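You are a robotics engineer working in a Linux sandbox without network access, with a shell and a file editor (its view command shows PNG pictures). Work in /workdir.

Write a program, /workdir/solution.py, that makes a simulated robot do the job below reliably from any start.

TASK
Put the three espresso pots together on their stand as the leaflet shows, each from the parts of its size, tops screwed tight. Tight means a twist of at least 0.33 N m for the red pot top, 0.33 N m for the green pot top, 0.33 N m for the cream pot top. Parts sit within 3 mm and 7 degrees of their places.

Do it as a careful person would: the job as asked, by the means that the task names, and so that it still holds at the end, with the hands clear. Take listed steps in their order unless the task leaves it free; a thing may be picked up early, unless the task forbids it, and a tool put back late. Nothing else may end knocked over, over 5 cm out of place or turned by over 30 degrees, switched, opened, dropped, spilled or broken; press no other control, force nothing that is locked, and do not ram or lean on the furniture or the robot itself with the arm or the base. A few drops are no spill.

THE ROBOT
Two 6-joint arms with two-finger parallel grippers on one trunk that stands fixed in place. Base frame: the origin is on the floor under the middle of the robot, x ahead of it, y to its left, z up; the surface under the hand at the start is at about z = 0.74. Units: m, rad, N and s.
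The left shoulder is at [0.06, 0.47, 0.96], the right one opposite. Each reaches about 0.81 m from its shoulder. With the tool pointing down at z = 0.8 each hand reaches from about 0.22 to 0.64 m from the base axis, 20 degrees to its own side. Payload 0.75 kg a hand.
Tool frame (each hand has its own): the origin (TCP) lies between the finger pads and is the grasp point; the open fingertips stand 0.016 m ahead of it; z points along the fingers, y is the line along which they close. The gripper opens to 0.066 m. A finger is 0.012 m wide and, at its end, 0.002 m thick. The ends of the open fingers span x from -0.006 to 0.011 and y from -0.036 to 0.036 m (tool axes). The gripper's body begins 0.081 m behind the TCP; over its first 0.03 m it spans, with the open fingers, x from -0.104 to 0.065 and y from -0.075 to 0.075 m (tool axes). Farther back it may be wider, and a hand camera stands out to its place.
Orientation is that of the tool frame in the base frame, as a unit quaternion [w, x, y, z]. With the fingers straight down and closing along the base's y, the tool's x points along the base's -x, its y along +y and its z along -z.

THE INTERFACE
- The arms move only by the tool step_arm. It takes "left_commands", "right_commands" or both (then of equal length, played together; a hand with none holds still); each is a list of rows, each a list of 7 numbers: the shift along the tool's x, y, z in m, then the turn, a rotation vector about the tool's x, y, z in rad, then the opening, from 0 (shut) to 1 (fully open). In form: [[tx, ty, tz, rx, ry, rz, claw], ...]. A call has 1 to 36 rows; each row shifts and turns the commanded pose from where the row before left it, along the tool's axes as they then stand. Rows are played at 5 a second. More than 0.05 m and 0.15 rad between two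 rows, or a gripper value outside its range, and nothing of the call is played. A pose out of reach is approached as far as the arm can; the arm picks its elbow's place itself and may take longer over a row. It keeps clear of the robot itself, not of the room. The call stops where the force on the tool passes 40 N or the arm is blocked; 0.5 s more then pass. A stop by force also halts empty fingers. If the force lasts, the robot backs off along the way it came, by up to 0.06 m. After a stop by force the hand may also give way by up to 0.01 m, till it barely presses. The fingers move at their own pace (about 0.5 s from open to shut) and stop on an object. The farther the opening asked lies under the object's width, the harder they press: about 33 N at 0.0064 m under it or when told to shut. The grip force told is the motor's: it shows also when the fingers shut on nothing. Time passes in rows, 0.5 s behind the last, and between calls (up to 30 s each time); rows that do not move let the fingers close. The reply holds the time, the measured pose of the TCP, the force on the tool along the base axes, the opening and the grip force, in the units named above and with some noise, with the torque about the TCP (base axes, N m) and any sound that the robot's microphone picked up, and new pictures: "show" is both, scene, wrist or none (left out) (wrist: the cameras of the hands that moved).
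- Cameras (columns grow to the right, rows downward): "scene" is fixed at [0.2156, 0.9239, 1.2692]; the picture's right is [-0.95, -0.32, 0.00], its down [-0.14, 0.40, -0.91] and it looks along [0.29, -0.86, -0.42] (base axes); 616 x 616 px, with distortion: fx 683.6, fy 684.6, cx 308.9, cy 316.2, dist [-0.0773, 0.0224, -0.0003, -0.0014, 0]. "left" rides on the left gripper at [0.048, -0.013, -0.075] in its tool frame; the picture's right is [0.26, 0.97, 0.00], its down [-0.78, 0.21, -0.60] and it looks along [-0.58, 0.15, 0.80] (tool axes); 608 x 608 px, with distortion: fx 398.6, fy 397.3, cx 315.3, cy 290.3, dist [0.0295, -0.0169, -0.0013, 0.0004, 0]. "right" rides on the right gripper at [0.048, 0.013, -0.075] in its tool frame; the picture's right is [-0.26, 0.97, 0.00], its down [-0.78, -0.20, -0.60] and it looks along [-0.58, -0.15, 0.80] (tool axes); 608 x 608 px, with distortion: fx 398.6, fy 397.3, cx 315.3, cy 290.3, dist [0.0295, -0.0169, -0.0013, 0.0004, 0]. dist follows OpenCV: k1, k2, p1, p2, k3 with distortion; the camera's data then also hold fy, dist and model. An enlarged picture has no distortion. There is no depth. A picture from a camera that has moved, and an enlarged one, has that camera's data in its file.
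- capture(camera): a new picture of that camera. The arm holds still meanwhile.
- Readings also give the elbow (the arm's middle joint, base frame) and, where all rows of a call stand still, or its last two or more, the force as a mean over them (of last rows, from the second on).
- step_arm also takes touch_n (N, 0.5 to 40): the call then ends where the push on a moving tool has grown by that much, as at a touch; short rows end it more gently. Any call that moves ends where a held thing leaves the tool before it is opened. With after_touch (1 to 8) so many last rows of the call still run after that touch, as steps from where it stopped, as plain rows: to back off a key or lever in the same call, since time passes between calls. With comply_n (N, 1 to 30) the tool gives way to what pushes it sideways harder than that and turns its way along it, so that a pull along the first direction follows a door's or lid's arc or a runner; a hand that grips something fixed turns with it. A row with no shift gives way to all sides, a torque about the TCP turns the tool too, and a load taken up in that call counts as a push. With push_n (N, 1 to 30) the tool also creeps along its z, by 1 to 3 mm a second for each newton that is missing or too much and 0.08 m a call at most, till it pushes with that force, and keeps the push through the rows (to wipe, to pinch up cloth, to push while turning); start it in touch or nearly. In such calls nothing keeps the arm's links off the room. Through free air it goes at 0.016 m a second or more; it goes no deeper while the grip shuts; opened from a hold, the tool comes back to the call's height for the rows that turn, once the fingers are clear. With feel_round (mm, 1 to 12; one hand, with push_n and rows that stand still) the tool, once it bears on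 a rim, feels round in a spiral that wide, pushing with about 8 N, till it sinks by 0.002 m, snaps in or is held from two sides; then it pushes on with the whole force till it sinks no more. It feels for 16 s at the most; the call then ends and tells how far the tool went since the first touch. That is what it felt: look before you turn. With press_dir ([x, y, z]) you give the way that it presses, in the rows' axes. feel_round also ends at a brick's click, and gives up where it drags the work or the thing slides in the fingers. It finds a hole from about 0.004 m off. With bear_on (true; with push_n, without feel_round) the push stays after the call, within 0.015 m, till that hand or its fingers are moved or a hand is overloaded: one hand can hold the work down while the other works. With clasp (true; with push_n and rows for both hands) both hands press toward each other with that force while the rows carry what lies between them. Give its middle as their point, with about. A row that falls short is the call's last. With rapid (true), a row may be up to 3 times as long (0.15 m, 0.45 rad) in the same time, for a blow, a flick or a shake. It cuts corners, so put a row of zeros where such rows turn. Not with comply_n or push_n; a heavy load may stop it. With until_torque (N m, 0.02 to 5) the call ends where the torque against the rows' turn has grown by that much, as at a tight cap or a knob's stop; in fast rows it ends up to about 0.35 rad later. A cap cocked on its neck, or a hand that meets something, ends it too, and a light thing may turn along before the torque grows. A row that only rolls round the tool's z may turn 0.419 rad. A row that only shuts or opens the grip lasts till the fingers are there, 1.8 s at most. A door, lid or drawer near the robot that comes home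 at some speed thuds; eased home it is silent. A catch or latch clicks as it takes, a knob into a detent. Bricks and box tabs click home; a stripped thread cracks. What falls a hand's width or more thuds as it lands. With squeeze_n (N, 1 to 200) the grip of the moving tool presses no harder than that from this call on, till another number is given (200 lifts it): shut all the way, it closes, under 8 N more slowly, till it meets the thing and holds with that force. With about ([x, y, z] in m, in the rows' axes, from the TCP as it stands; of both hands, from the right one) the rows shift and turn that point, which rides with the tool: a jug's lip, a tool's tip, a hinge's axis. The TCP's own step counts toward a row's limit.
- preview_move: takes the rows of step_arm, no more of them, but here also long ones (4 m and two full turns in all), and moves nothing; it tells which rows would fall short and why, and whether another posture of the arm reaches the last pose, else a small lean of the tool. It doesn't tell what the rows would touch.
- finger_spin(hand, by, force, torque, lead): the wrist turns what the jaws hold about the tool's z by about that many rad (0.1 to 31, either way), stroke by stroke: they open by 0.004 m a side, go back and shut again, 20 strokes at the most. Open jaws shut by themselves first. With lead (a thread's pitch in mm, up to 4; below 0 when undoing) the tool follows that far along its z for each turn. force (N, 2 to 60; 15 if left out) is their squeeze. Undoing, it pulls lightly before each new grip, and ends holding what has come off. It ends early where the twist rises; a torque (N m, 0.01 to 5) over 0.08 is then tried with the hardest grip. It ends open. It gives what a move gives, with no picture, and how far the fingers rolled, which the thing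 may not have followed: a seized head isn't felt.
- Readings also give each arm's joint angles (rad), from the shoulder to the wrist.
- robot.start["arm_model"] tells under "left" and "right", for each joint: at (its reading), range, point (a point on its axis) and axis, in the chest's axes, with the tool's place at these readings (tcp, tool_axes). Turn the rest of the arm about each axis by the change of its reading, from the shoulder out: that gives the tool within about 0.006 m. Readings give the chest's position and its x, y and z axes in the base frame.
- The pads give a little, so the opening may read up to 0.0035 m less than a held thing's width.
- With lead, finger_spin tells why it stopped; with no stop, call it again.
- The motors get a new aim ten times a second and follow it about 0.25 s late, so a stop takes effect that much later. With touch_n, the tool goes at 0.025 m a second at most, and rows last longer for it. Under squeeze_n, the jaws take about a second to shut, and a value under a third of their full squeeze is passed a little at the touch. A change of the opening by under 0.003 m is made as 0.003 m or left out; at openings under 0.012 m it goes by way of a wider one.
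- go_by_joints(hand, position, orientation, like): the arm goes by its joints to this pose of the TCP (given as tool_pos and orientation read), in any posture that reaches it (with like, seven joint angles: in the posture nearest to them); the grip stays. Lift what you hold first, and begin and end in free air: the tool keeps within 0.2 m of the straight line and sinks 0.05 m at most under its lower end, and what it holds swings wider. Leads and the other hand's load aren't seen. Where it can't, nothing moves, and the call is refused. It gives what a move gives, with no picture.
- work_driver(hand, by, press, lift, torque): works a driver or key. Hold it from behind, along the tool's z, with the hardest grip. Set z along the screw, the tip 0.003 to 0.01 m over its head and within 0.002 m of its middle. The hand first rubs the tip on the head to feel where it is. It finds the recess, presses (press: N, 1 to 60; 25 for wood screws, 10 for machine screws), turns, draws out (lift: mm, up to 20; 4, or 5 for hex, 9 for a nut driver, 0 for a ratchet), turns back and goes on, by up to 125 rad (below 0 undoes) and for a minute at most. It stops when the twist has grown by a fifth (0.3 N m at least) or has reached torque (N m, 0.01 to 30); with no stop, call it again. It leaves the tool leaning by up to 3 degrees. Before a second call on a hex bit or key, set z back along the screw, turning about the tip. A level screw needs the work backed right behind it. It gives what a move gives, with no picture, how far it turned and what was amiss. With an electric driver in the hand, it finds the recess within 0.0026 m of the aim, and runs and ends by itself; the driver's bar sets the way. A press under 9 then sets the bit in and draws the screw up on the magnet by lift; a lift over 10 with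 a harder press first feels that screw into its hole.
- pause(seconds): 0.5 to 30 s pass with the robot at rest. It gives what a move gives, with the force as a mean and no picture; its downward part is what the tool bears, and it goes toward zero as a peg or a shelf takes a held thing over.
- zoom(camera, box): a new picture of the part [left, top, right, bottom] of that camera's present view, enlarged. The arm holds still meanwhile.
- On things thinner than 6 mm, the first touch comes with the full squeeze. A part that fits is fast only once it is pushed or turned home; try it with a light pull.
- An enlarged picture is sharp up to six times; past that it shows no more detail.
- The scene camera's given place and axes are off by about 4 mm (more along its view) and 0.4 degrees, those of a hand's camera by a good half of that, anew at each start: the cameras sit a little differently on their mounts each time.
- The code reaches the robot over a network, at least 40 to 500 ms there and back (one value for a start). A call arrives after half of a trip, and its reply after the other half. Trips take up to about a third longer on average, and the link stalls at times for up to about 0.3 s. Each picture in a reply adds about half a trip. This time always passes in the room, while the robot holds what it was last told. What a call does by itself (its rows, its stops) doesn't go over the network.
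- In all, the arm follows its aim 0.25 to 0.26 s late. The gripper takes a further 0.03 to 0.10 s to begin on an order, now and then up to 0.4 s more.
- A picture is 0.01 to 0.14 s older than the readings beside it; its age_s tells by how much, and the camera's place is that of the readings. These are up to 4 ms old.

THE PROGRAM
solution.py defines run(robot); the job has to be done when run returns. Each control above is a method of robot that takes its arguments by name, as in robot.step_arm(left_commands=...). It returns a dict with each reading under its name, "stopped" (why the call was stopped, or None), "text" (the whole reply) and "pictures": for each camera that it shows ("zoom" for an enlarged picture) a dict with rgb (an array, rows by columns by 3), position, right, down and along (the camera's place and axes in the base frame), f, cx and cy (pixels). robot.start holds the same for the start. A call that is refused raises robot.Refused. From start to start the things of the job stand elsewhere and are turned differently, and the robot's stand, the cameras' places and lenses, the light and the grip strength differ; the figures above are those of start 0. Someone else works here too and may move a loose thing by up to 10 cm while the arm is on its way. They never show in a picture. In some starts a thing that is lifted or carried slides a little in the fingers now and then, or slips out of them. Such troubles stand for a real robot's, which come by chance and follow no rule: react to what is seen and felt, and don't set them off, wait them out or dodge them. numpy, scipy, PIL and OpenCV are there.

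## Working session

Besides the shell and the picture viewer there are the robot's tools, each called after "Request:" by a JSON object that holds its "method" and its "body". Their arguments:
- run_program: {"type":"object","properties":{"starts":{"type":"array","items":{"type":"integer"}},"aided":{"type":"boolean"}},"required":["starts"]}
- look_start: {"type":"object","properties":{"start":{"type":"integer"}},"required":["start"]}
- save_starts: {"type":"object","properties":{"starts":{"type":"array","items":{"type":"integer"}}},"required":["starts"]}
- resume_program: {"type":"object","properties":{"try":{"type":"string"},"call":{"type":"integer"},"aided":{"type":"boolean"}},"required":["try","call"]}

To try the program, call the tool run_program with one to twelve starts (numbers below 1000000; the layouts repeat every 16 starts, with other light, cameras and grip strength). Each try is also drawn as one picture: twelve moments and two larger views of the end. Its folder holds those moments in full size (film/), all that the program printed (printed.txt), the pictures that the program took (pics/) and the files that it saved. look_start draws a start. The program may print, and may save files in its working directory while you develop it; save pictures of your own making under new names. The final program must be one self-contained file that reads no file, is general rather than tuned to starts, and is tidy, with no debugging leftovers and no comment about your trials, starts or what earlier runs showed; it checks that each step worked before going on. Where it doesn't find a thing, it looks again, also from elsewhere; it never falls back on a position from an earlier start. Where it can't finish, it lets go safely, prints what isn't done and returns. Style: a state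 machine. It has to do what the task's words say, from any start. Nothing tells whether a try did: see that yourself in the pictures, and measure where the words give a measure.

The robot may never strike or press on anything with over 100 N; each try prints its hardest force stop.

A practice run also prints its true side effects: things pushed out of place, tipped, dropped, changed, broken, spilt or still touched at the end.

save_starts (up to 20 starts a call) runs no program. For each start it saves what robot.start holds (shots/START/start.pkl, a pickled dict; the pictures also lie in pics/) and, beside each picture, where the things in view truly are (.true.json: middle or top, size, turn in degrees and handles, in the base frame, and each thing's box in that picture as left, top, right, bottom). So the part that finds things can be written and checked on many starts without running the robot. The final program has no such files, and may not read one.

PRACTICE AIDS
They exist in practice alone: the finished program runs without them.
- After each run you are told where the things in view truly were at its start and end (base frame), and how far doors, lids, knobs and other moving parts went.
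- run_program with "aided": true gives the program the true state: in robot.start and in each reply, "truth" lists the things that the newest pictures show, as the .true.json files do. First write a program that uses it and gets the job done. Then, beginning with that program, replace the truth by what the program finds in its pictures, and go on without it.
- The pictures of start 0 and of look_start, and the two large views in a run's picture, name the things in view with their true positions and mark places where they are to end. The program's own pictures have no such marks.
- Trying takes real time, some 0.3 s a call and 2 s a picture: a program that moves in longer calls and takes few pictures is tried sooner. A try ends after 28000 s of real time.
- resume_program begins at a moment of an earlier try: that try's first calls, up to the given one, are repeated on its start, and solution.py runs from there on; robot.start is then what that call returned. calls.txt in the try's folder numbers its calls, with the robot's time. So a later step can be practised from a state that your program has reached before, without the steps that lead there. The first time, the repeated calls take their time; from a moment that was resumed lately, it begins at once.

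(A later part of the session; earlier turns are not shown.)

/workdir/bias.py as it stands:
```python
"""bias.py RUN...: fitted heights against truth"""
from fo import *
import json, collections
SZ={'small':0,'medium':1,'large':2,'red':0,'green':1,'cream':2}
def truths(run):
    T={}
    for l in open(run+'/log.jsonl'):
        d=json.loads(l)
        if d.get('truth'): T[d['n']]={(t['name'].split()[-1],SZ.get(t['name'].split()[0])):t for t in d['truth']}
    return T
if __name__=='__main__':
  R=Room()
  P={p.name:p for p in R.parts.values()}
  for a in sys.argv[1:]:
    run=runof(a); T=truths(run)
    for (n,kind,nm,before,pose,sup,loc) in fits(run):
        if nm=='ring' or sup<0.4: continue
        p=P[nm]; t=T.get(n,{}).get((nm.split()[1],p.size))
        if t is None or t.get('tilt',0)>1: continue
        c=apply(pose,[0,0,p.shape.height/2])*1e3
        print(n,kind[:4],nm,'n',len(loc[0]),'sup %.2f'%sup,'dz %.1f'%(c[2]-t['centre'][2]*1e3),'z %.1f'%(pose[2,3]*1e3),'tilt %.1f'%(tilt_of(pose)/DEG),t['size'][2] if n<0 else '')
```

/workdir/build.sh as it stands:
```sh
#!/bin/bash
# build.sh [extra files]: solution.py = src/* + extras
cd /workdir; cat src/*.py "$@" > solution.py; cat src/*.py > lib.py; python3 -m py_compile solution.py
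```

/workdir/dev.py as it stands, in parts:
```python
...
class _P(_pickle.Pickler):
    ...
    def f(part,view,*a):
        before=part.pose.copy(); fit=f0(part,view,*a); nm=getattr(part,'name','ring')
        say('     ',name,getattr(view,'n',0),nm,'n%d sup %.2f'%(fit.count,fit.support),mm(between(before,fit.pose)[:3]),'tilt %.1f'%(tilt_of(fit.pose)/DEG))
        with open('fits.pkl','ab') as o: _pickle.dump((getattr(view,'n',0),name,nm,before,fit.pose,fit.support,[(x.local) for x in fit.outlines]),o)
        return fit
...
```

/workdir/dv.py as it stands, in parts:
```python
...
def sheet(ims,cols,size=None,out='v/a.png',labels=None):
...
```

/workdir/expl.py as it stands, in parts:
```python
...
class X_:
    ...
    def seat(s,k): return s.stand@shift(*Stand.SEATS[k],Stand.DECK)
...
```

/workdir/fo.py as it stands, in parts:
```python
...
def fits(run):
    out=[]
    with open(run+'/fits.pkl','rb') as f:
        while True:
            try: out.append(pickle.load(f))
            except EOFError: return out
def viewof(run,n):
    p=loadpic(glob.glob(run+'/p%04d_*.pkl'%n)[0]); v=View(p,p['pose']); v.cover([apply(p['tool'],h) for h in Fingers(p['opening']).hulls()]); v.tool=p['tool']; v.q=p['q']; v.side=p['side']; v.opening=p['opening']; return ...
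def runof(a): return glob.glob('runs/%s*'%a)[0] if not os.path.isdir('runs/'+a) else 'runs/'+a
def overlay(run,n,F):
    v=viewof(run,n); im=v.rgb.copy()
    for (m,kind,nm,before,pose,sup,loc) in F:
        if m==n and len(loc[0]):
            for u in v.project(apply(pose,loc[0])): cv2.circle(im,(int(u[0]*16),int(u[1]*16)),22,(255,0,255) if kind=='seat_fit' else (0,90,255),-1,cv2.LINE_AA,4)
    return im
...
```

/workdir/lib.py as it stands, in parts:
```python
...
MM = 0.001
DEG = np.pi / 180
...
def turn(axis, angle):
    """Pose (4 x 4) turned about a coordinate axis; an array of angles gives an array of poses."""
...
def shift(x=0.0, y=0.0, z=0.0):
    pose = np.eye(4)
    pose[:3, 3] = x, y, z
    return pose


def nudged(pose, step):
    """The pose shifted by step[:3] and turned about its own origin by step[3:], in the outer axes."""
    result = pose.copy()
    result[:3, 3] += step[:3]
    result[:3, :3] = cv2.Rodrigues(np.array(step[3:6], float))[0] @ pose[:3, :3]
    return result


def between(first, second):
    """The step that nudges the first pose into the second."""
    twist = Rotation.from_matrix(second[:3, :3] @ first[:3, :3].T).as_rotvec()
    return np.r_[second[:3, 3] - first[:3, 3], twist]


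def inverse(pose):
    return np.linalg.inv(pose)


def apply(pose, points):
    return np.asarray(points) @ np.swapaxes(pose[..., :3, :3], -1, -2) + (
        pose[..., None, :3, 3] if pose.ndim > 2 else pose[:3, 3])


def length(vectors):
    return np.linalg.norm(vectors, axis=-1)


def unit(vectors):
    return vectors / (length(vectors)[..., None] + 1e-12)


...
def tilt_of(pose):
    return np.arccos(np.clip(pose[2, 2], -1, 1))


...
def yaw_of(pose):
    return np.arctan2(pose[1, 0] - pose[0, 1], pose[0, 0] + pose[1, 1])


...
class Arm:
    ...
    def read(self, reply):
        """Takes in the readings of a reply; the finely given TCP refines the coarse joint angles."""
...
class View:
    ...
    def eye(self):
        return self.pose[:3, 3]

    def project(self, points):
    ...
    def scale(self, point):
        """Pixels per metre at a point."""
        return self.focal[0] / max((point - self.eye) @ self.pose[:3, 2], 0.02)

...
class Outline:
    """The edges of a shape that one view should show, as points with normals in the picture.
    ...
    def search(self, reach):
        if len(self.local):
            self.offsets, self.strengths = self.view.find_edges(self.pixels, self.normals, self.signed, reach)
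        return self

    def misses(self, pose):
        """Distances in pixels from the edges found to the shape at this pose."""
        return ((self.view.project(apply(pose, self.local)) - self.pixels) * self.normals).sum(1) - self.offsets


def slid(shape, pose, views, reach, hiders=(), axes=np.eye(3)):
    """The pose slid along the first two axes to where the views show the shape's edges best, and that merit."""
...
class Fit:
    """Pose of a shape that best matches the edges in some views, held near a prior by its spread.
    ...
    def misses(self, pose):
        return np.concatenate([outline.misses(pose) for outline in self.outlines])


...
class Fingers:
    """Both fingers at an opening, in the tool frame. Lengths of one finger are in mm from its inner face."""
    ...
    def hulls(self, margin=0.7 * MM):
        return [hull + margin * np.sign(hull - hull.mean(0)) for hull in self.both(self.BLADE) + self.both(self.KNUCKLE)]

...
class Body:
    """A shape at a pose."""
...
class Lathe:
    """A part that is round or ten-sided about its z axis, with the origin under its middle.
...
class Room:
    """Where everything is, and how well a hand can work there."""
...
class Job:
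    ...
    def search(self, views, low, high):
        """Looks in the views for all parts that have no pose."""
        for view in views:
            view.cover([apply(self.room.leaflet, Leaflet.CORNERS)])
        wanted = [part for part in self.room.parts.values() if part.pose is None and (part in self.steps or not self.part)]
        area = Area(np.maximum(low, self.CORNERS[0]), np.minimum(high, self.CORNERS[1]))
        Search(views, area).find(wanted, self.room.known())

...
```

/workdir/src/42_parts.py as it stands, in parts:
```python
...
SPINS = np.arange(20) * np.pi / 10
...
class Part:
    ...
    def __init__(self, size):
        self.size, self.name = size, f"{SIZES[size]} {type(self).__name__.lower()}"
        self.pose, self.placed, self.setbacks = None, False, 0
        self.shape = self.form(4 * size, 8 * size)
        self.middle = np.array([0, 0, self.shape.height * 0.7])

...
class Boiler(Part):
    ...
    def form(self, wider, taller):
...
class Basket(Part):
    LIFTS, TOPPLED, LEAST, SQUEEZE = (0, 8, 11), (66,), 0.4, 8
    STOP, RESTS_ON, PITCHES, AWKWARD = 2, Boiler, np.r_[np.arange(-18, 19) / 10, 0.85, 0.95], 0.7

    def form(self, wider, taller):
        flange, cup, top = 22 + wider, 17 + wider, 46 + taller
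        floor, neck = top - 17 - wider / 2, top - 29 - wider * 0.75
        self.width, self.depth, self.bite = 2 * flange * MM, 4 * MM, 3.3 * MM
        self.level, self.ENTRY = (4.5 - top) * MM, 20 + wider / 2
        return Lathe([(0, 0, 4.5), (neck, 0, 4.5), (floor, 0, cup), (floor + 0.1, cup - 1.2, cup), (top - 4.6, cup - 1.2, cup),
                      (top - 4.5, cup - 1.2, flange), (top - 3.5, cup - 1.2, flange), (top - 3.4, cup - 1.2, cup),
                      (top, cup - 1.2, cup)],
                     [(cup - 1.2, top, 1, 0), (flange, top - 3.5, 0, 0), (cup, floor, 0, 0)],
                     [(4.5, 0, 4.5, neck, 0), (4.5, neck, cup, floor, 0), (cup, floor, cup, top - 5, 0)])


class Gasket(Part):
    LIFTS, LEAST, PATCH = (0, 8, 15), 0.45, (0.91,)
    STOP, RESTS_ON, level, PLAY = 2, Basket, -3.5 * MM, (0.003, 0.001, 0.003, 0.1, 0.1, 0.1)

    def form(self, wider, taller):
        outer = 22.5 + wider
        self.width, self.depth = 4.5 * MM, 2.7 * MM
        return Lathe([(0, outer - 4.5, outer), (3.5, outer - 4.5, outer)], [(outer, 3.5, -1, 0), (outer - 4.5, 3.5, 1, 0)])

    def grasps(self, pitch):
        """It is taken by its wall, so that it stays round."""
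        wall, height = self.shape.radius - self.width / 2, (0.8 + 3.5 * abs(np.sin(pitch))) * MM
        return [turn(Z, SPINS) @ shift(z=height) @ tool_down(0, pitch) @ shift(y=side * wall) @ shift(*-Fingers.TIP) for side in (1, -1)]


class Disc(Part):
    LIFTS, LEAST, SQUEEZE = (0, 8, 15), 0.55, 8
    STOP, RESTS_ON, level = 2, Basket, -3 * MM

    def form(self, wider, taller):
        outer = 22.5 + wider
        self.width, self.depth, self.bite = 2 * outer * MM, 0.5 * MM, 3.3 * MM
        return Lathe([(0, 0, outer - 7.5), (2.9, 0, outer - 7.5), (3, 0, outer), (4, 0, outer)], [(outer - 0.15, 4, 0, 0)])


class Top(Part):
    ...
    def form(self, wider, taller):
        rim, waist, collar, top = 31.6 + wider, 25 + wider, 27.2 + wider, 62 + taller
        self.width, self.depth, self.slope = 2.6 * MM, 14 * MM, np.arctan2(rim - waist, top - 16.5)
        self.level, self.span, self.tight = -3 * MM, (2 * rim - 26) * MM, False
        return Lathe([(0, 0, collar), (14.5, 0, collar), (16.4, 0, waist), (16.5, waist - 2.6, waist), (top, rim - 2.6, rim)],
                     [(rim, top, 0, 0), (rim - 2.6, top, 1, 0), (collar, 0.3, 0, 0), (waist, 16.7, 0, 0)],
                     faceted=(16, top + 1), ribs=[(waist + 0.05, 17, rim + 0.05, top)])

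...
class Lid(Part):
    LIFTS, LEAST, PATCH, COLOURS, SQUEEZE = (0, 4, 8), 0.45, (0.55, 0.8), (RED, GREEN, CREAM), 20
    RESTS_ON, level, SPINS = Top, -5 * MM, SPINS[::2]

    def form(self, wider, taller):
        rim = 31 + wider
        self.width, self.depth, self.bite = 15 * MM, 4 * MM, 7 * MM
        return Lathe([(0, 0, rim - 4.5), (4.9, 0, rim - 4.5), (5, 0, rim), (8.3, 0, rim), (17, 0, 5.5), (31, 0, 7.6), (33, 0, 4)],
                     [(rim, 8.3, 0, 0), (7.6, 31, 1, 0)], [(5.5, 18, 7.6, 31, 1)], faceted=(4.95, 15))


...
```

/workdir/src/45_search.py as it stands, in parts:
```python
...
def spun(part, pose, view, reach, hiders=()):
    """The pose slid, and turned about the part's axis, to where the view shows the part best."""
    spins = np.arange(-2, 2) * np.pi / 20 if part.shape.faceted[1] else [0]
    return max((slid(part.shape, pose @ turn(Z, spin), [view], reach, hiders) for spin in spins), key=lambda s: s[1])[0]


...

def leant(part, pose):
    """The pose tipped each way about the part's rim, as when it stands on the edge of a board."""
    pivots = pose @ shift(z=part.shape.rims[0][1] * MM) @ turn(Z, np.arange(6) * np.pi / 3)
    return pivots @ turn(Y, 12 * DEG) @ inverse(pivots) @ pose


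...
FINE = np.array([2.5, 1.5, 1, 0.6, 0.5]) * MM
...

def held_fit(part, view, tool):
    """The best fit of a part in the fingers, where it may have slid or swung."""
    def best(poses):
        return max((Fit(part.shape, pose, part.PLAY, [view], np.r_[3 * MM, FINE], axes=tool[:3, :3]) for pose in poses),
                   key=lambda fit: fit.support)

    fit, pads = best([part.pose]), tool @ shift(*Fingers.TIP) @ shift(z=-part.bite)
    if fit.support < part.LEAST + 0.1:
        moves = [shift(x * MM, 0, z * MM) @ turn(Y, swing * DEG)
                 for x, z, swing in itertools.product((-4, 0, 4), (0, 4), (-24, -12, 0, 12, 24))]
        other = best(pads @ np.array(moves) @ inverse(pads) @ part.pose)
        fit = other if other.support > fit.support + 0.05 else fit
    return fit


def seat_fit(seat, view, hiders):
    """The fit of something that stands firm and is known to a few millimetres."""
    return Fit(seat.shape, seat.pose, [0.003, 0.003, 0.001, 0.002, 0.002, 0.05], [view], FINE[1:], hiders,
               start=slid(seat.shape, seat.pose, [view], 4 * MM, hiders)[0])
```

View /workdir/v/a.png

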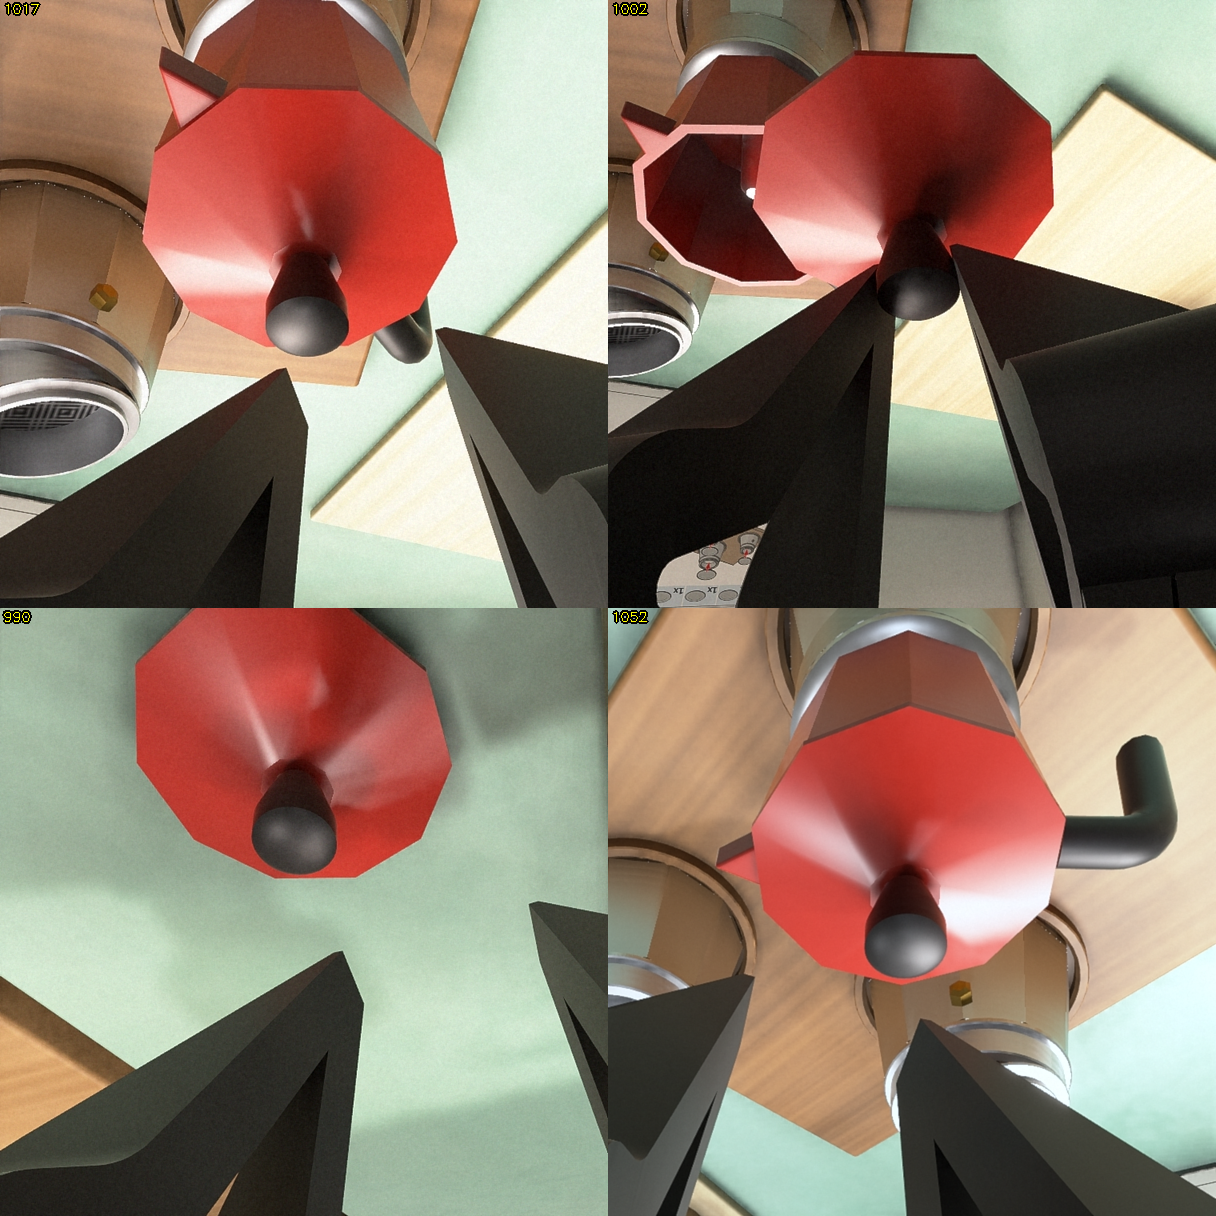

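```bash
cd /workdir && python3 - <<'EOF'
from bias import *
run=runof('041_start0'); T=truths(run); R=Room(); P={p.name:p for p in R.parts.values()}
for (n,kind,nm,before,pose,sup,loc) in fits(run):
    if n<800 or n>1130 or nm=='ring': continue
    p=P[nm]; t=T.get(n,{}).get((nm.split()[1],p.size))
    if t is None: continue
    c=np.array(t['centre'])*1e3
    if 'top' in nm: c[:2]-=9.2*np.array([np.cos(t['yaw']*DEG),np.sin(t['yaw']*DEG)])
    v=viewof(run,n); rim=apply(pose,[0,0,p.shape.rims[0][1]*MM]); d=unit(rim-v.eye)
    print(n,kind[:4],nm,v.side,len(loc[0]),'%.2f'%sup,'rim-true',np.round(rim[:2]*1e3-c[:2],1),'z %.1f'%(rim[2]*1e3),'view',np.round(d,2),t.get('tilt'))
EOF
python3 fo.py 041_ 1035 1034 1052 1116
```

```text
806 exam small disc left 57 0.66 rim-true [15.6 -1.7] z 815.1 view [-0.29 -0.02 -0.96] 0
806 seat small basket left 11 0.07 rim-true [ 5.9 -1.9] z 806.3 view [-0.33 -0.02 -0.94] 0
809 exam small disc right 60 0.79 rim-true [11.5 -0.1] z 807.2 view [ 0.34  0.37 -0.86] 0
812 exam small disc left 60 0.85 rim-true [11.7 -1.6] z 806.5 view [ 0.4  -0.41 -0.82] 0
825 held small disc left 47 0.74 rim-true [11.6 -1.9] z 843.3 view [ 0.52 -0.48 -0.71] 2
826 seat small basket left 50 0.60 rim-true [11.8 -0.6] z 806.0 view [ 0.43 -0.2  -0.88] 0
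828 held small disc left 47 0.81 rim-true [11.8 -1.5] z 817.1 view [ 0.5  -0.5  -0.71] 0
837 exam small disc left 60 0.82 rim-true [11.9 -2.1] z 806.6 view [ 0.41 -0.4  -0.82] 0
837 seat small basket left 16 0.12 rim-true [ 8.7 -2.6] z 806.0 view [ 0.39 -0.41 -0.83] 0
839 exam small top left 74 0.69 rim-true [14.5  0.8] z 809.2 view [ 0.69  0.23 -0.69] 0
848 held small top left 111 0.60 rim-true [12.2 -1.2] z 927.1 view [ 0.58 -0.27 -0.77] 1
849 seat small boiler left 90 0.50 rim-true [10.6 -1.4] z 803.2 view [ 0.26  0.12 -0.96] 0
851 held small top left 109 0.62 rim-true [11.9 -1.2] z 874.7 view [ 0.58 -0.26 -0.77] 1
866 exam small top left 164 0.76 rim-true [11.4 -0.9] z 859.0 view [ 0.35 -0.19 -0.92] 0
866 seat small boiler left 50 0.23 rim-true [8.7 2. ] z 803.2 view [ 0.26 -0.13 -0.96] 0
868 exam small top left 196 0.73 rim-true [12.9 -0.5] z 859.5 view [ 0.68  0.05 -0.73] 0
987 exam small top left 156 0.81 rim-true [11.3 -2.2] z 854.9 view [ 0.18 -0.63 -0.76] 0
987 seat small boiler left 27 0.30 rim-true [16.   1.5] z 803.2 view [ 0.16 -0.47 -0.87] 0
990 exam small lid right 130 0.62 rim-true [ 9.6 -1.4] z 747.6 view [ 0.48 -0.27 -0.83] 0
1002 held small lid right 67 0.59 rim-true [ 9.9 -1.9] z 894.4 view [ 0.55  0.36 -0.75] 0
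1003 seat small top right 124 0.59 rim-true [12.1 -0.8] z 855.6 view [ 0.68  0.1  -0.73] 0
1005 held small lid right 68 0.60 rim-true [ 9.8 -1.4] z 870.6 view [ 0.56  0.37 -0.74] 1
1017 exam small lid right 134 0.59 rim-true [10.6 -1.7] z 860.2 view [ 0.55  0.3  -0.78] 0
1017 seat small top right 32 0.58 rim-true [12.5 -0.2] z 855.7 view [ 0.55  0.3  -0.78] 0
1020 exam small lid left 121 0.52 rim-true [11.  0.] z 859.2 view [ 0.44 -0.41 -0.8 ] 0
1034 held small lid left 70 0.52 rim-true [9.9 0.3] z 893.0 view [ 0.54 -0.37 -0.76] 0
1035 seat small top left 163 0.68 rim-true [13.4  0.2] z 855.1 view [ 0.68  0.06 -0.73] 0
1037 held small lid left 69 0.56 rim-true [ 9.8 -0.3] z 868.5 view [ 0.56 -0.38 -0.74] 2
1052 exam small lid left 138 0.59 rim-true [10.2 -0.2] z 860.1 view [ 0.53 -0.25 -0.81] 0
1052 seat small top left 48 0.66 rim-true [12.5 -1.6] z 855.2 view [ 0.53 -0.25 -0.81] 0
1054 exam small lid left 138 0.56 rim-true [10.2 -0.3] z 859.4 view [ 0.56 -0.1  -0.82] 0
1061 held small lid left 70 0.36 rim-true [9.9 0.6] z 891.6 view [ 0.53 -0.37 -0.76] 0
1062 seat small top left 144 0.72 rim-true [12.6  0.3] z 854.7 view [ 0.67  0.06 -0.74] 0
1064 held small lid left 70 0.52 rim-true [10.1  0.1] z 863.7 view [ 0.53 -0.39 -0.75] 1
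1077 exam small lid left 135 0.53 rim-true [10.3 -0.7] z 858.8 view [ 0.59 -0.12 -0.79] 0
1077 seat small top left 20 0.57 rim-true [12.7 -1.3] z 854.8 view [ 0.59 -0.12 -0.8 ] 0
1079 exam small lid left 135 0.56 rim-true [10.1 -0.5] z 859.4 view [ 0.49 -0.36 -0.8 ] 0
1092 held small lid left 75 0.54 rim-true [9.7 0.5] z 890.6 view [ 0.53 -0.35 -0.77] 0
1093 seat small top left 154 0.71 rim-true [13.1 -0.5] z 855.3 view [ 0.68  0.06 -0.73] 0
1095 held small lid left 74 0.59 rim-true [10.5  0.3] z 871.0 view [ 0.54 -0.37 -0.75] 2
1103 exam small lid left 132 0.62 rim-true [10.  -0.2] z 859.0 view [ 0.45 -0.29 -0.85] 0
1103 seat small top left 2 0.17 rim-true [11.2 -1.9] z 855.3 view [ 0.44 -0.29 -0.85] 0
1105 exam small lid left 138 0.56 rim-true [10.1 -0.3] z 859.2 view [ 0.57 -0.11 -0.82] 0
1115 held small lid left 73 0.53 rim-true [10.2  0.3] z 891.9 view [ 0.53 -0.36 -0.77] 0
1116 seat small top left 148 0.77 rim-true [13.3 -0.9] z 854.8 view [ 0.68  0.05 -0.73] 0
1118 held small lid left 74 0.59 rim-true [10.2 -0.1] z 867.6 view [ 0.55 -0.38 -0.74] 2
1127 exam small lid left 138 0.63 rim-true [ 9.9 -0.4] z 859.5 view [ 0.52 -0.24 -0.82] 0
1127 seat small top left 47 0.69 rim-true [11.6 -1.7] z 854.8 view [ 0.52 -0.23 -0.82] 0
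1129 exam small lid left 138 0.55 rim-true [10.2 -0.1] z 859.2 view [ 0.56 -0.11 -0.82] 0
```

View /workdir/v/a.png

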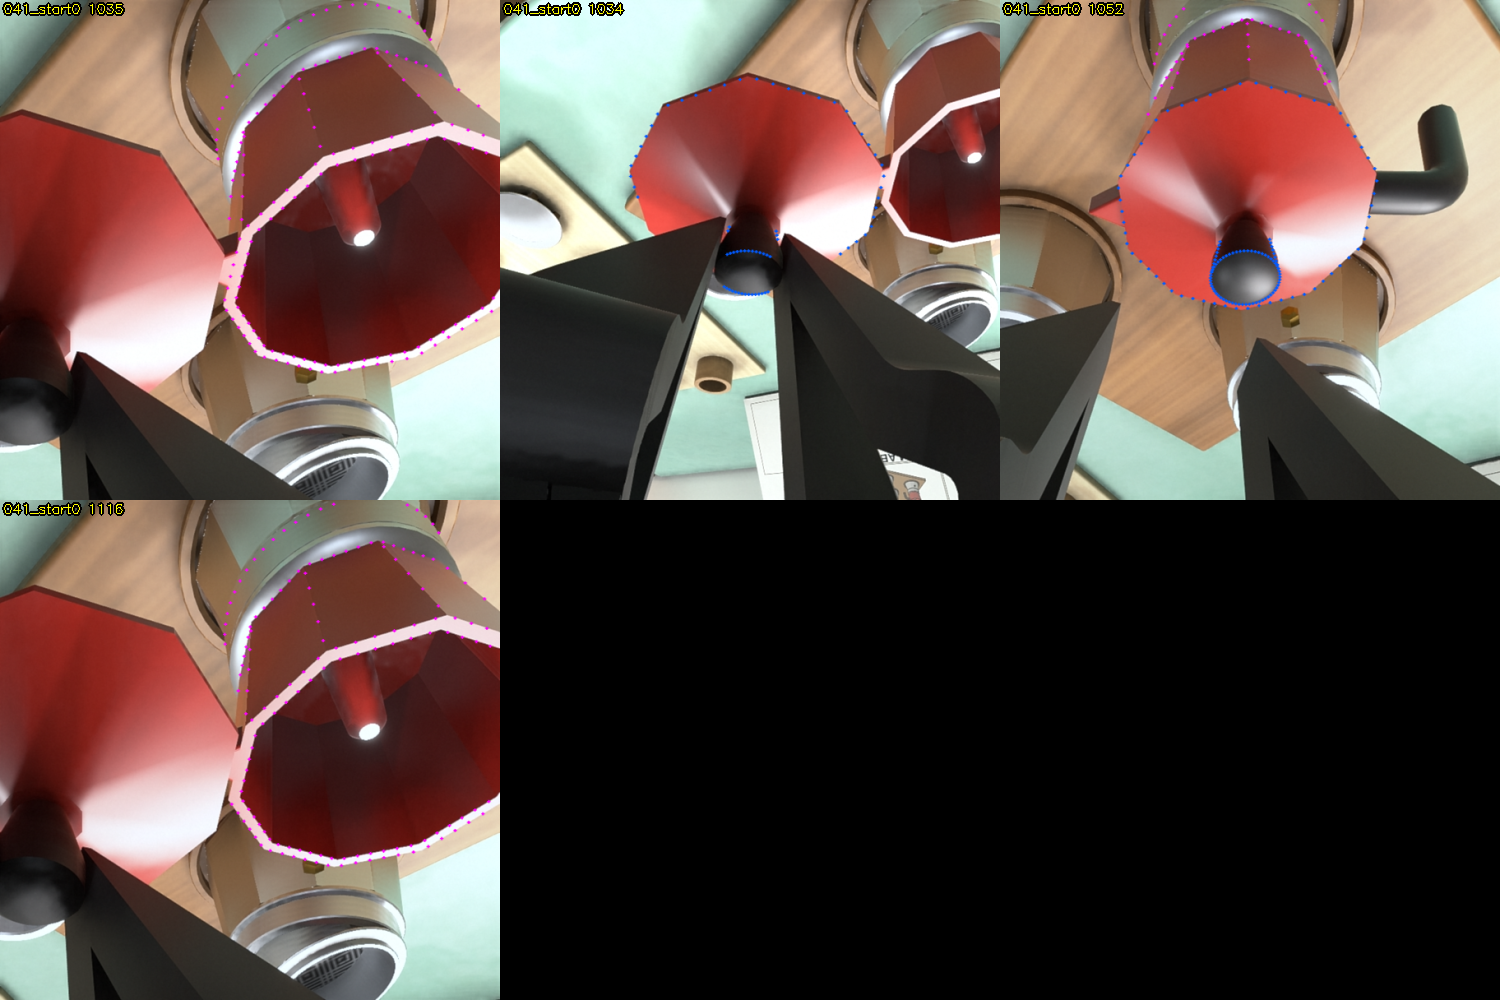

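```bash
cd /workdir && cat > shapefit.py <<'EOF'
"""shapefit.py RUN...: corrections (dr, dz) of each rim, from views near the stand with truth"""
from bias import *
R=Room(); P={p.name:p for p in R.parts.values()}
def collect(runs,limit=400):
    data=[]
    for run in runs:
        T=truths(run)
        for (n,kind,nm,before,pose,sup,loc) in fits(run):
            if nm=='ring' or sup<0.45 or len(loc[0])<40: continue
            p=P[nm]; t=T.get(n,{}).get((nm.split()[1],p.size)); st=T.get(n,{}).get(('stand',None))
            if t is None or st is None or t.get('tilt',0)>1 or tilt_of(pose)>2.5*DEG: continue
            c=np.array(t['centre'])
            if length(c[:2]-st['centre'][:2])>0.13: continue
            h=p.shape.height
            if isinstance(p,Top): c[:2]-=9.2*MM*np.array([np.cos(t['yaw']*DEG),np.sin(t['yaw']*DEG)]); h+=1*MM
            data.append((run,n,kind,p,pose,c,h,loc[0]))
    return data
def solve(data,only=None):
    keys={}; rows=[]
    def idx(k): return keys.setdefault(k,len(keys))
    blocks=[]
    for run,n,kind,p,pose,c,h,loc in data:
        v=viewof(run,n); shape=p.held_shape if kind=='held_fit' and hasattr(p,'held_shape') else p.shape
        hid=[]
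        o=Outline(shape,pose,v)
        if kind!='held_fit':   # keep only points near those that were visible then
            d=length(o.local[:,None]-loc[None]).min(1)<3.0*MM
            for a in('local','pixels','normals','signed'): setattr(o,a,getattr(o,a)[d])
        if len(o.local)<20: continue
        o.search(max(1.5,0.6*MM*v.scale(pose[:3,3])))
        m=o.misses(pose); w=np.clip(o.strengths/8,0,1)*0.1/0.5**2/(1+(m/1.2)**2)**1.5
        J=np.stack([(o.misses(nudged(pose,s))-m)/1e-6 for s in np.eye(6)*1e-6],1)*MM
        cols=[];ids=[]
        rad=np.hypot(o.local[:,0],o.local[:,1])
        for k,(r,z,*_) in enumerate(shape.rims):
            on=(np.abs(o.local[:,2]-z*MM)<1e-6)&(np.abs(rad/(r*MM)-0.98)<0.035)
            if on.sum()<3: continue
            for j,d in enumerate((o.local*[1,1,0]/(r*MM),np.array([0,0,1.]))):
                px=v.project(apply(pose,o.local+1e-6*d))-v.project(apply(pose,o.local))
                cols.append(on*(px*o.normals).sum(1)/1e-6*MM); ids.append(idx((type(p).__name__,k,'rz'[j])))
        off=[idx((run,v.side,a)) for a in 'xyz']
        # rows: edges, centre, tilt
        cen=apply(pose,[0,0,h/2]); Jc=np.stack([(apply(nudged(pose,s),[0,0,h/2])-cen)/1e-6 for s in np.eye(6)*1e-6],1)
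        sc=np.array([0.6,0.6,0.5]); A=np.vstack([J*np.sqrt(w)[:,None],Jc/sc[:,None],np.c_[np.zeros((3,3)),np.eye(3)/np.array([12,12,100])]])
        Bm=np.zeros((len(A),len(ids)+3))
        if cols: Bm[:len(m),:len(ids)]=np.stack(cols,1)*np.sqrt(w)[:,None]
        Bm[len(m):len(m)+3,len(ids):]=-np.diag(1/sc)
        tl=between(shift(*pose[:3,3])@turn(Z,yaw_of(pose)),pose)[3:]/MM
        res=np.r_[m*np.sqrt(w),(cen-c)/MM/sc,tl/np.array([12,12,100])]
        Q=np.eye(len(A))-A@np.linalg.pinv(A)
        blocks.append((ids+off,Q@Bm,Q@res,type(p).__name__,p.size))
    N=len(keys); x=np.zeros(N); wt=np.ones(len(blocks))
    for it in range(5):
        H=np.diag([1/1.5**2 if k[2] in('r','z') and isinstance(k[1],int) else 1/0.6**2 if k[2]=='z' else 1e-4 for k in keys]); g=np.zeros(N)
        for (ids,B,r,*_),u in zip(blocks,wt): H[np.ix_(ids,ids)]+=u*B.T@B; g[ids]+=u*B.T@r
        x=-np.linalg.solve(H,g); chi=np.array([np.sum((r+B@x[ids])**2) for ids,B,r,*_ in blocks]); wt=1/(1+chi/(2*np.median(chi)))*1.5
    sd=np.sqrt(np.diag(np.linalg.inv(H)))
    for k,i in sorted(keys.items(),key=lambda t:str(t[0])):
        if isinstance(k[1],int) and k[2]=='r':
            j=keys[k[0],k[1],'z']; p=R.parts[globals()[k[0]],0]
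            print(k[0],k[1],np.round(p.shape.rims[k[1]][:2],2),'dr %.2f±%.2f dz %.2f±%.2f'%(x[i],sd[i],x[j],sd[j]))
    print('views',collections.Counter(b[3] for b in blocks),'z offsets',np.round([x[i] for k,i in keys.items() if k[2]=='z' and not isinstance(k[1],int)],1))
if __name__=='__main__': solve(collect([r for a in sys.argv[1:] for r in sorted(glob.glob('runs/%s*'%a))]))
EOF
python3 - <<'EOF'
import re
s=open('/workdir/src/42_parts.py').read()
s=s.replace("""(5, 0, rim), (8.3, 0, rim), (17, 0, 5.5)""","""(5, 0, rim), (6.3, 0, rim), (17, 0, 5.5)""").replace("[(rim, 8.3, 0, 0), (7.6, 31, 1, 0)]","[(rim, 6.3, 0, 0), (7.6, 31, 1, 0), (rim, 5.1, 0, 0)]")
open('/tmp/42_try.py','w').write(s)
EOF
python3 shapefit.py 041_
```

```text
Basket 0 [15.8 46. ] dr -0.11±0.04 dz -0.44±0.13
Basket 1 [22.  42.5] dr -0.03±0.07 dz -0.48±0.14
Basket 2 [17. 29.] dr -0.03±0.17 dz -0.09±0.19
Boiler 0 [18.25 50.  ] dr 0.04±0.06 dz -0.31±0.27
Boiler 1 [22.65 50.  ] dr -0.06±0.06 dz -0.28±0.27
Boiler 2 [25.05 39.4 ] dr 0.06±0.06 dz -0.16±0.29
Boiler 3 [32.   2.5] dr 0.15±0.10 dz -0.29±0.41
Disc 0 [22.35  4.  ] dr -0.22±0.07 dz -0.55±0.30
Gasket 0 [22.5  3.5] dr -0.18±0.22 dz 0.02±1.04
Gasket 1 [18.   3.5] dr -0.10±0.17 dz -0.47±1.04
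Lid 0 [31.   8.3] dr 0.09±0.06 dz -0.36±0.16
Lid 1 [ 7.6 31. ] dr -0.01±0.03 dz 0.12±0.16
Top 0 [31.6 62. ] dr -0.08±0.04 dz -0.99±0.18
Top 1 [29. 62.] dr -0.06±0.04 dz -1.02±0.18
Top 2 [27.2  0.3] dr -0.21±0.06 dz -1.08±0.38
Top 3 [25.  16.7] dr -0.15±0.08 dz -0.37±0.24
views Counter({'Lid': 20, 'Top': 14, 'Disc': 11, 'Boiler': 10, 'Basket': 9, 'Gasket': 1}) z offsets [0.8 1.4]
```

```bash
cd /workdir && python3 - <<'EOF'
s=open('shapefit.py').read()
s=s.replace("            if on.sum()<3: continue\n","            if on.sum()<3: continue\n            used|=on\n").replace("cols=[];ids=[]\n","cols=[];ids=[]; used=np.zeros(len(m),bool)\n").replace("        off=[idx","        w=w*used\n        off=[idx")
open('shapefit.py','w').write(s)
EOF
python3 shapefit.py 041_
```

```text
Basket 0 [15.8 46. ] dr -0.23±0.05 dz 0.68±0.39
Basket 1 [22.  42.5] dr -0.19±0.09 dz 0.66±0.40
Basket 2 [17. 29.] dr -0.22±0.17 dz 1.16±0.44
Boiler 0 [18.25 50.  ] dr -0.01±0.07 dz 0.16±0.38
Boiler 1 [22.65 50.  ] dr -0.11±0.08 dz 0.19±0.38
Boiler 2 [25.05 39.4 ] dr -0.00±0.07 dz 0.33±0.39
Boiler 3 [32.   2.5] dr 0.07±0.11 dz 0.32±0.51
Disc 0 [22.35  4.  ] dr -0.37±0.07 dz 0.23±0.40
Gasket 0 [22.5  3.5] dr -0.16±0.23 dz 0.24±1.05
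Gasket 1 [18.   3.5] dr -0.09±0.18 dz -0.22±1.05
Lid 0 [31.   8.3] dr 0.04±0.07 dz -0.15±0.37
Lid 1 [ 7.6 31. ] dr -0.03±0.03 dz 0.29±0.35
Top 0 [31.6 62. ] dr -0.54±0.07 dz 1.09±0.36
Top 1 [29. 62.] dr -0.48±0.06 dz 1.06±0.36
Top 2 [27.2  0.3] dr -0.62±0.08 dz 1.64±0.52
Top 3 [25.  16.7] dr -0.52±0.09 dz 2.30±0.44
views Counter({'Lid': 20, 'Top': 14, 'Disc': 11, 'Boiler': 10, 'Basket': 9, 'Gasket': 1}) z offsets [0.6 1. ]
```

```bash
cd /workdir && cat > ed.py <<'EOF'
def sub(path,*pairs):
    s=open('/workdir/'+path).read()
    for a,b in zip(pairs[::2],pairs[1::2]):
        assert s.count(a)==1,(s.count(a),a)
        s=s.replace(a,b)
    open('/workdir/'+path,'w').write(s)
def swap(path,start,end,new):
    s=open('/workdir/'+path).read(); assert s.count(start)==1,(s.count(start),start)
    i=s.index(start); j=s.index(end,i+1) if end else len(s)
    open('/workdir/'+path,'w').write(s[:i]+new+s[j:])
EOF
cp -r src src_c7
python3 - <<'EOF'
from ed import *
sub('src/42_parts.py',
"        self.shape = self.form(4 * size, 8 * size)\n","        self.shape = self.held_shape = self.form(4 * size, 8 * size)\n",
"STOP, RESTS_ON, PITCHES, AWKWARD = 2, Boiler","STOP, RESTS_ON, PITCHES, AWKWARD = 8, Boiler",
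"2 * flange * MM, 4 * MM, 3.3 * MM","2 * flange * MM, 4 * MM, 7 * MM",
"[(cup - 1.2, top, 1, 0), (flange, top - 3.5, 0, 0), (cup, floor, 0, 0)]","[(cup - 1.35, top, 1, 0), (flange - 0.15, top - 3.5, 0, 0), (cup - 0.15, floor, 0, 0)]",
"    STOP, RESTS_ON, level, PLAY = 2, Basket, -3.5 * MM, (0.003, 0.001, 0.003, 0.1, 0.1, 0.1)\n",
"""    ENTRY, STOP, RESTS_ON, level, PLAY = 5.5, 5.5, Basket, -3.5 * MM, (0.003, 0.001, 0.003, 0.1, 0.1, 0.1)

    def __init__(self, size):
        \"\"\"In the fingers it may be brighter or darker than what is behind it.\"\"\"
        super().__init__(size)
        self.held_shape = Lathe(self.shape.slices / MM, [(rim[0], z, 0, 0) for z in (3.5, 0.05) for rim in self.shape.rims])
""",
"[(outer, 3.5, -1, 0), (outer - 4.5, 3.5, 1, 0)]","[(outer - 0.1, 3.5, -1, 0), (outer - 4.5, 3.5, 1, 0)]",
"    STOP, RESTS_ON, level = 2, Basket, -3 * MM\n","    ENTRY, STOP, RESTS_ON, level = 4.3, 4.3, Basket, -3 * MM\n",
"[(outer - 0.15, 4, 0, 0)]","[(outer - 0.45, 4, 0, 0)]",
"rim, waist, collar, top = 31.6 + wider, 25 + wider, 27.2 + wider, 62 + taller","rim, waist, collar, top = 31.05 + wider, 24.5 + wider, 26.6 + wider, 63 + taller",
"2.6 * MM, 14 * MM, np.arctan2(rim - waist, top - 16.5)","2.6 * MM, 14 * MM, np.arctan2(rim - waist, top - 18)",
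"self.level, self.span, self.tight = -3 * MM, (2 * rim - 26) * MM, False","self.level, self.span, self.tight = -3.5 * MM, (2 * rim - 26) * MM, False\n        self.turned, self.twists = 0.0, []",
"[(0, 0, collar), (14.5, 0, collar), (16.4, 0, waist), (16.5, waist - 2.6, waist), (top, rim - 2.6, rim)]","[(0, 0, collar), (16, 0, collar), (17.9, 0, waist), (18, waist - 2.55, waist), (top, rim - 2.55, rim)]",
"(rim - 2.6, top, 1, 0), (collar, 0.3, 0, 0), (waist, 16.7, 0, 0)]","(rim - 2.55, top, 1, 0), (collar, 0.5, 0, 0), (waist + 0.05, 18.4, 0, 0)]",
"faceted=(16, top + 1), ribs=[(waist + 0.05, 17, rim + 0.05, top)]","faceted=(17.5, top + 1), ribs=[(waist + 0.1, 18.5, rim + 0.05, top)]",
"RESTS_ON, level, SPINS = Top, -5 * MM, SPINS[::2]","RESTS_ON, level, SPINS, ENTRY = Top, -6 * MM, SPINS[::2], 9",
"(4.9, 0, rim - 4.5), (5, 0, rim), (8.3, 0, rim)","(5.9, 0, rim - 4.5), (6, 0, rim), (8.1, 0, rim)",
"[(rim, 8.3, 0, 0), (7.6, 31, 1, 0)], [(5.5, 18, 7.6, 31, 1)], faceted=(4.95, 15)","[(rim, 8.1, 0, 0), (7.6, 31.2, 1, 0)], [(5.5, 18, 7.6, 31.2, 1)], faceted=(5.95, 15)",
"(31, 0, 7.6), (33, 0, 4)","(31.2, 0, 7.6), (33, 0, 4)",
)
swap('src/45_search.py','def held_fit','XXXX' and None,'''def held_fit(part, view, tool):
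    """The best fit of a part in the fingers, where it may have slid or swung."""
    def best(poses, reaches):
        return max((Fit(part.held_shape, pose, part.PLAY, [view], reaches, axes=tool[:3, :3]) for pose in poses),
                   key=lambda fit: fit.support)

    pads = tool @ shift(*Fingers.TIP) @ shift(z=-part.bite)
    fit = max(best([part.pose], FINE[2:]), best([part.pose], np.r_[3 * MM, FINE]), key=lambda fit: fit.support)
    if fit.support < part.LEAST + 0.1:
        moves = [shift(x * MM, 0, z * MM) @ turn(Y, swing * DEG)
                 for x, z, swing in itertools.product((-4, 0, 4), (0, 4), (-24, -12, 0, 12, 24))]
        other = best(pads @ np.array(moves) @ inverse(pads) @ part.pose, FINE)
        fit = other if other.support > fit.support + 0.05 else fit
    return fit


def seat_fit(seat, view, hiders, reach=4 * MM):
    """The fit of something that stands firm and level, and is known to a few millimetres."""
    starts = seat.pose, slid(seat.shape, seat.pose, [view], reach, hiders)[0]
    return max((Fit(seat.shape, seat.pose, [0.005, 0.005, 0.0005, 0.002, 0.002, 0.05], [view], FINE[1:], hiders, start)
                for start in starts), key=lambda fit: fit.support)


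def placed_fit(part, view, hiders):
    """The fit of a part that was just put in its place: level, unless it clearly rides on an edge."""
    level = seat_fit(Body(part.shape, spun(part, part.pose, view, 3 * MM, hiders)), view, hiders)
    raised = shift(z=2 * MM) @ part.pose
    starts = [level.pose] + [spun(part, pose, view, 5 * MM, hiders) for pose in leant(part, raised, 5 * DEG)]
    free = max((Fit(part.shape, start, [0.004, 0.004, 0.002, 0.06, 0.06, 0.2], [view], FINE[1:], hiders) for start in starts),
               key=lambda fit: fit.support)
    return level if level.support > 0.88 * free.support else free
''')
sub('src/45_search.py',"def leant(part, pose):","def leant(part, pose, angle=12 * DEG):","turn(Y, 12 * DEG) @ inverse(pivots)","turn(Y, angle) @ inverse(pivots)")
EOF
./build.sh && cat > t_ver.py <<'EOF'
from bias import *
import time
run=runof('041_start0'); T=truths(run); R=Room(); P={p.name:p for p in R.parts.values()}
F=fits(run); out=[]
L=[l.split() for l in open(run+'/dev.txt')]
ver=[int(L[i+1][1]) for i,l in enumerate(L[:-1]) if l[-1]=='verify']
for (n,kind,nm,before,pose,sup,loc) in F:
    if nm=='ring': continue
    p=P[nm]; t=T[n].get((nm.split()[1],p.size))
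    if kind=='held_fit' and ('gasket' in nm or 'basket' in nm):
        v=viewof(run,n); p.pose=before if n!=641 else v.tool@lp; f=held_fit(p,v,v.tool); lp=inverse(v.tool)@f.pose
        print(n,'held',nm,'%d %.2f'%(f.count,f.support),np.round(between(p.pose,f.pose)[:3]*1e3,1),'tilt %.1f'%(tilt_of(f.pose)/DEG),'true',t['tilt'],np.round(apply(f.pose,[0,0,p.shape.height/2])*1e3-np.array(t['centre'])*1e3,1)); out.append((n,kind,nm,0,f.pose,0,[f.outlines[0].local]))
    if kind=='examined' and n in ver:
        v=viewof(run,n); b=T[n]['boiler',p.size]['centre']
        z={'boiler':752,'basket':760.5,'gasket':803,'disc':803.5,'top':798.5,'lid':850.5}[nm.split()[1]]+(0 if 'boiler' in nm else 8*p.size if 'basket' not in nm else 0)
        p.pose=shift(b[0]+0.0113,b[1]-0.001,z*MM+0.0005)@turn(Z,yaw_of(before))
        hid=[Body(R.parts[Boiler,p.size].shape,shift(*p.pose[:2,3],0.752))] if 'boiler' not in nm else []
        t0=time.time(); f=placed_fit(p,v,hid)
        print(n,nm,'%d %.2f'%(f.count,f.support),np.round(between(p.pose,f.pose)[:3]*1e3,1),'tilt %.1f'%(tilt_of(f.pose)/DEG),'true',t['tilt'],'%.1fs'%(time.time()-t0))
sheet([overlay(run,n,out) for n in (638,641)],2,608)
EOF
python3 t_ver.py
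```

```text
103 small boiler 211 0.50 [-0.5  0.4 -0. ] tilt 0.0 true 0 0.2s
130 medium boiler 177 0.54 [-2.4  1.4  1.8] tilt 4.1 true 3 0.2s
156 medium boiler 197 0.50 [-1.1 -0.2  0.2] tilt 0.7 true 0 0.2s
189 large boiler 196 0.43 [ 0.6 -0.9  0.1] tilt 0.0 true 0 0.2s
202 held small basket 161 0.54 [-1.  -0.9  0.6] tilt 1.8 true 2 [ 9.1 -1.8  2.1]
205 held small basket 160 0.50 [ 0.6  0.  -0.1] tilt 1.2 true 2 [ 9.5 -1.7  1.5]
218 small basket 108 0.68 [-1.7  0.9  0.1] tilt 0.0 true 0 0.1s
430 held large basket 167 0.55 [-0.   0.5  0.1] tilt 1.2 true 1 [11.  -1.5  2. ]
433 held large basket 170 0.49 [-0.2 -0.2  0.1] tilt 0.3 true 0 [11.1 -0.7  2.5]
447 large basket 106 0.29 [8.7 2.7 1.9] tilt 6.1 true 20 0.1s
638 held small gasket 70 0.63 [-0.1 -0.2 -6.4] tilt 10.0 true 2 [12.2  0.7 -5.9]
641 held small gasket 70 0.63 [ 0.   0.1 -0.2] tilt 20.7 true 12 [11.3  0.1 -7.7]
655 small gasket 120 0.53 [-1.5 -3.   1.6] tilt 5.9 true 7 0.1s
668 small gasket 120 0.63 [-5.7 -1.2  1.7] tilt 6.8 true 9 0.1s
683 small gasket 120 0.65 [-3.6 -0.2  1.9] tilt 5.2 true 8 0.1s
696 small gasket 120 0.64 [-1.6 -1.1  1.3] tilt 4.6 true 4 0.1s
704 small gasket 120 0.56 [-1.2 -0.7  0.2] tilt 0.0 true 0 0.1s
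739 small disc 60 0.71 [-1.2  0.1  0.2] tilt 0.0 true 0 0.1s
748 small disc 60 0.68 [-1.3  0.9 -0.2] tilt 0.0 true 0 0.1s
789 small disc 60 0.85 [1.7 0.4 1.2] tilt 3.8 true 4 0.1s
797 small disc 60 0.78 [0.2 0.4 0.7] tilt 3.5 true 0 0.1s
806 small disc 60 0.83 [-0.3 -0.2 -0.3] tilt 0.0 true 0 0.1s
837 small disc 60 0.85 [-1.1 -0.4  0. ] tilt 0.0 true 0 0.1s
866 small top 164 0.75 [-1.1 -0.1 -0.4] tilt 0.0 true 0 0.2s
1017 small lid 134 0.66 [-1.2 -0.5  0.4] tilt 0.0 true 0 0.2s
1052 small lid 138 0.63 [-0.6  0.4  0.2] tilt 0.0 true 0 0.2s
1077 small lid 134 0.60 [-1.   0.3 -0.2] tilt 0.0 true 0 0.2s
1103 small lid 132 0.63 [-1.2 -0.3 -0.4] tilt 0.0 true 0 0.2s
1127 small lid 138 0.61 [-1.1 -0.5 -0.2] tilt 0.0 true 0 0.1s
1151 small lid 136 0.65 [ 1.9 -0.5  3. ] tilt 6.3 true 6 0.2s
1181 small lid 128 0.59 [-0.7  0.6 -0.4] tilt 0.0 true 0 0.1s
```

View /workdir/v/a.png

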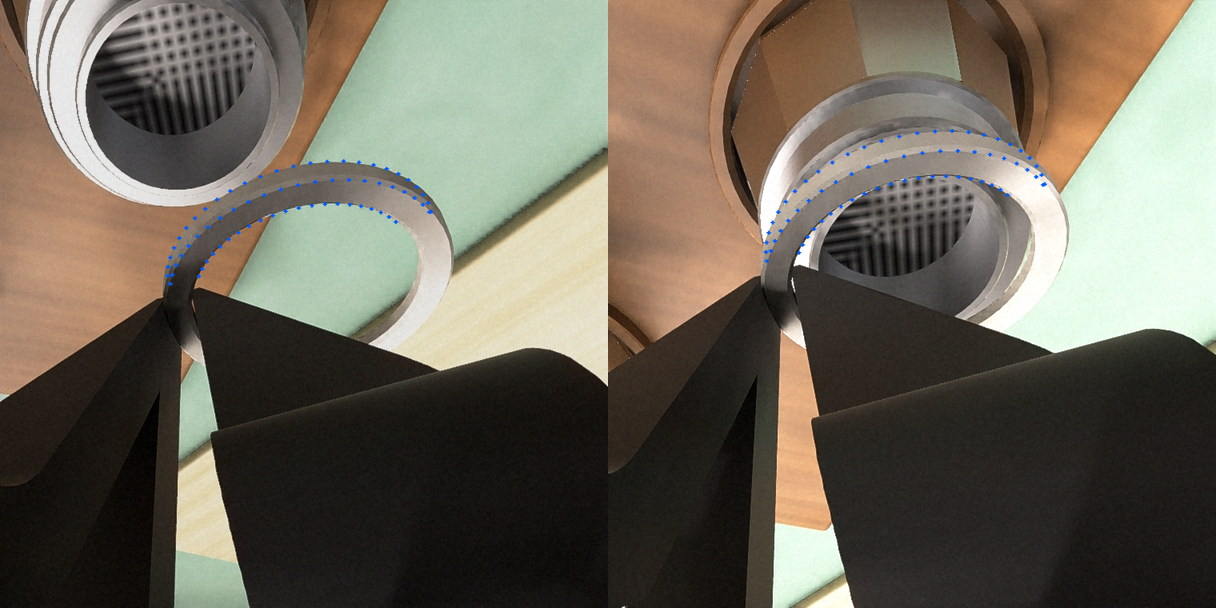

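```bash
cd /workdir && python3 - <<'EOF'
from fo import *
run=runof('041_start0'); ims=[]
for n in (638,1002,724,848,430,90):
    v=viewof(run,n); im=v.rgb.copy()
    for k,h in enumerate(Fingers(v.opening).hulls()):
        c=np.clip(v.project(apply(v.tool,h)),-20000,20000).astype(np.int32); cv2.polylines(im,[cv2.convexHull(c)],True,(255,0,0) if k<2 else (0,255,255),2)
    ims.append(im)
sheet(ims,3,500)
EOF
```

```text
(no output)
```

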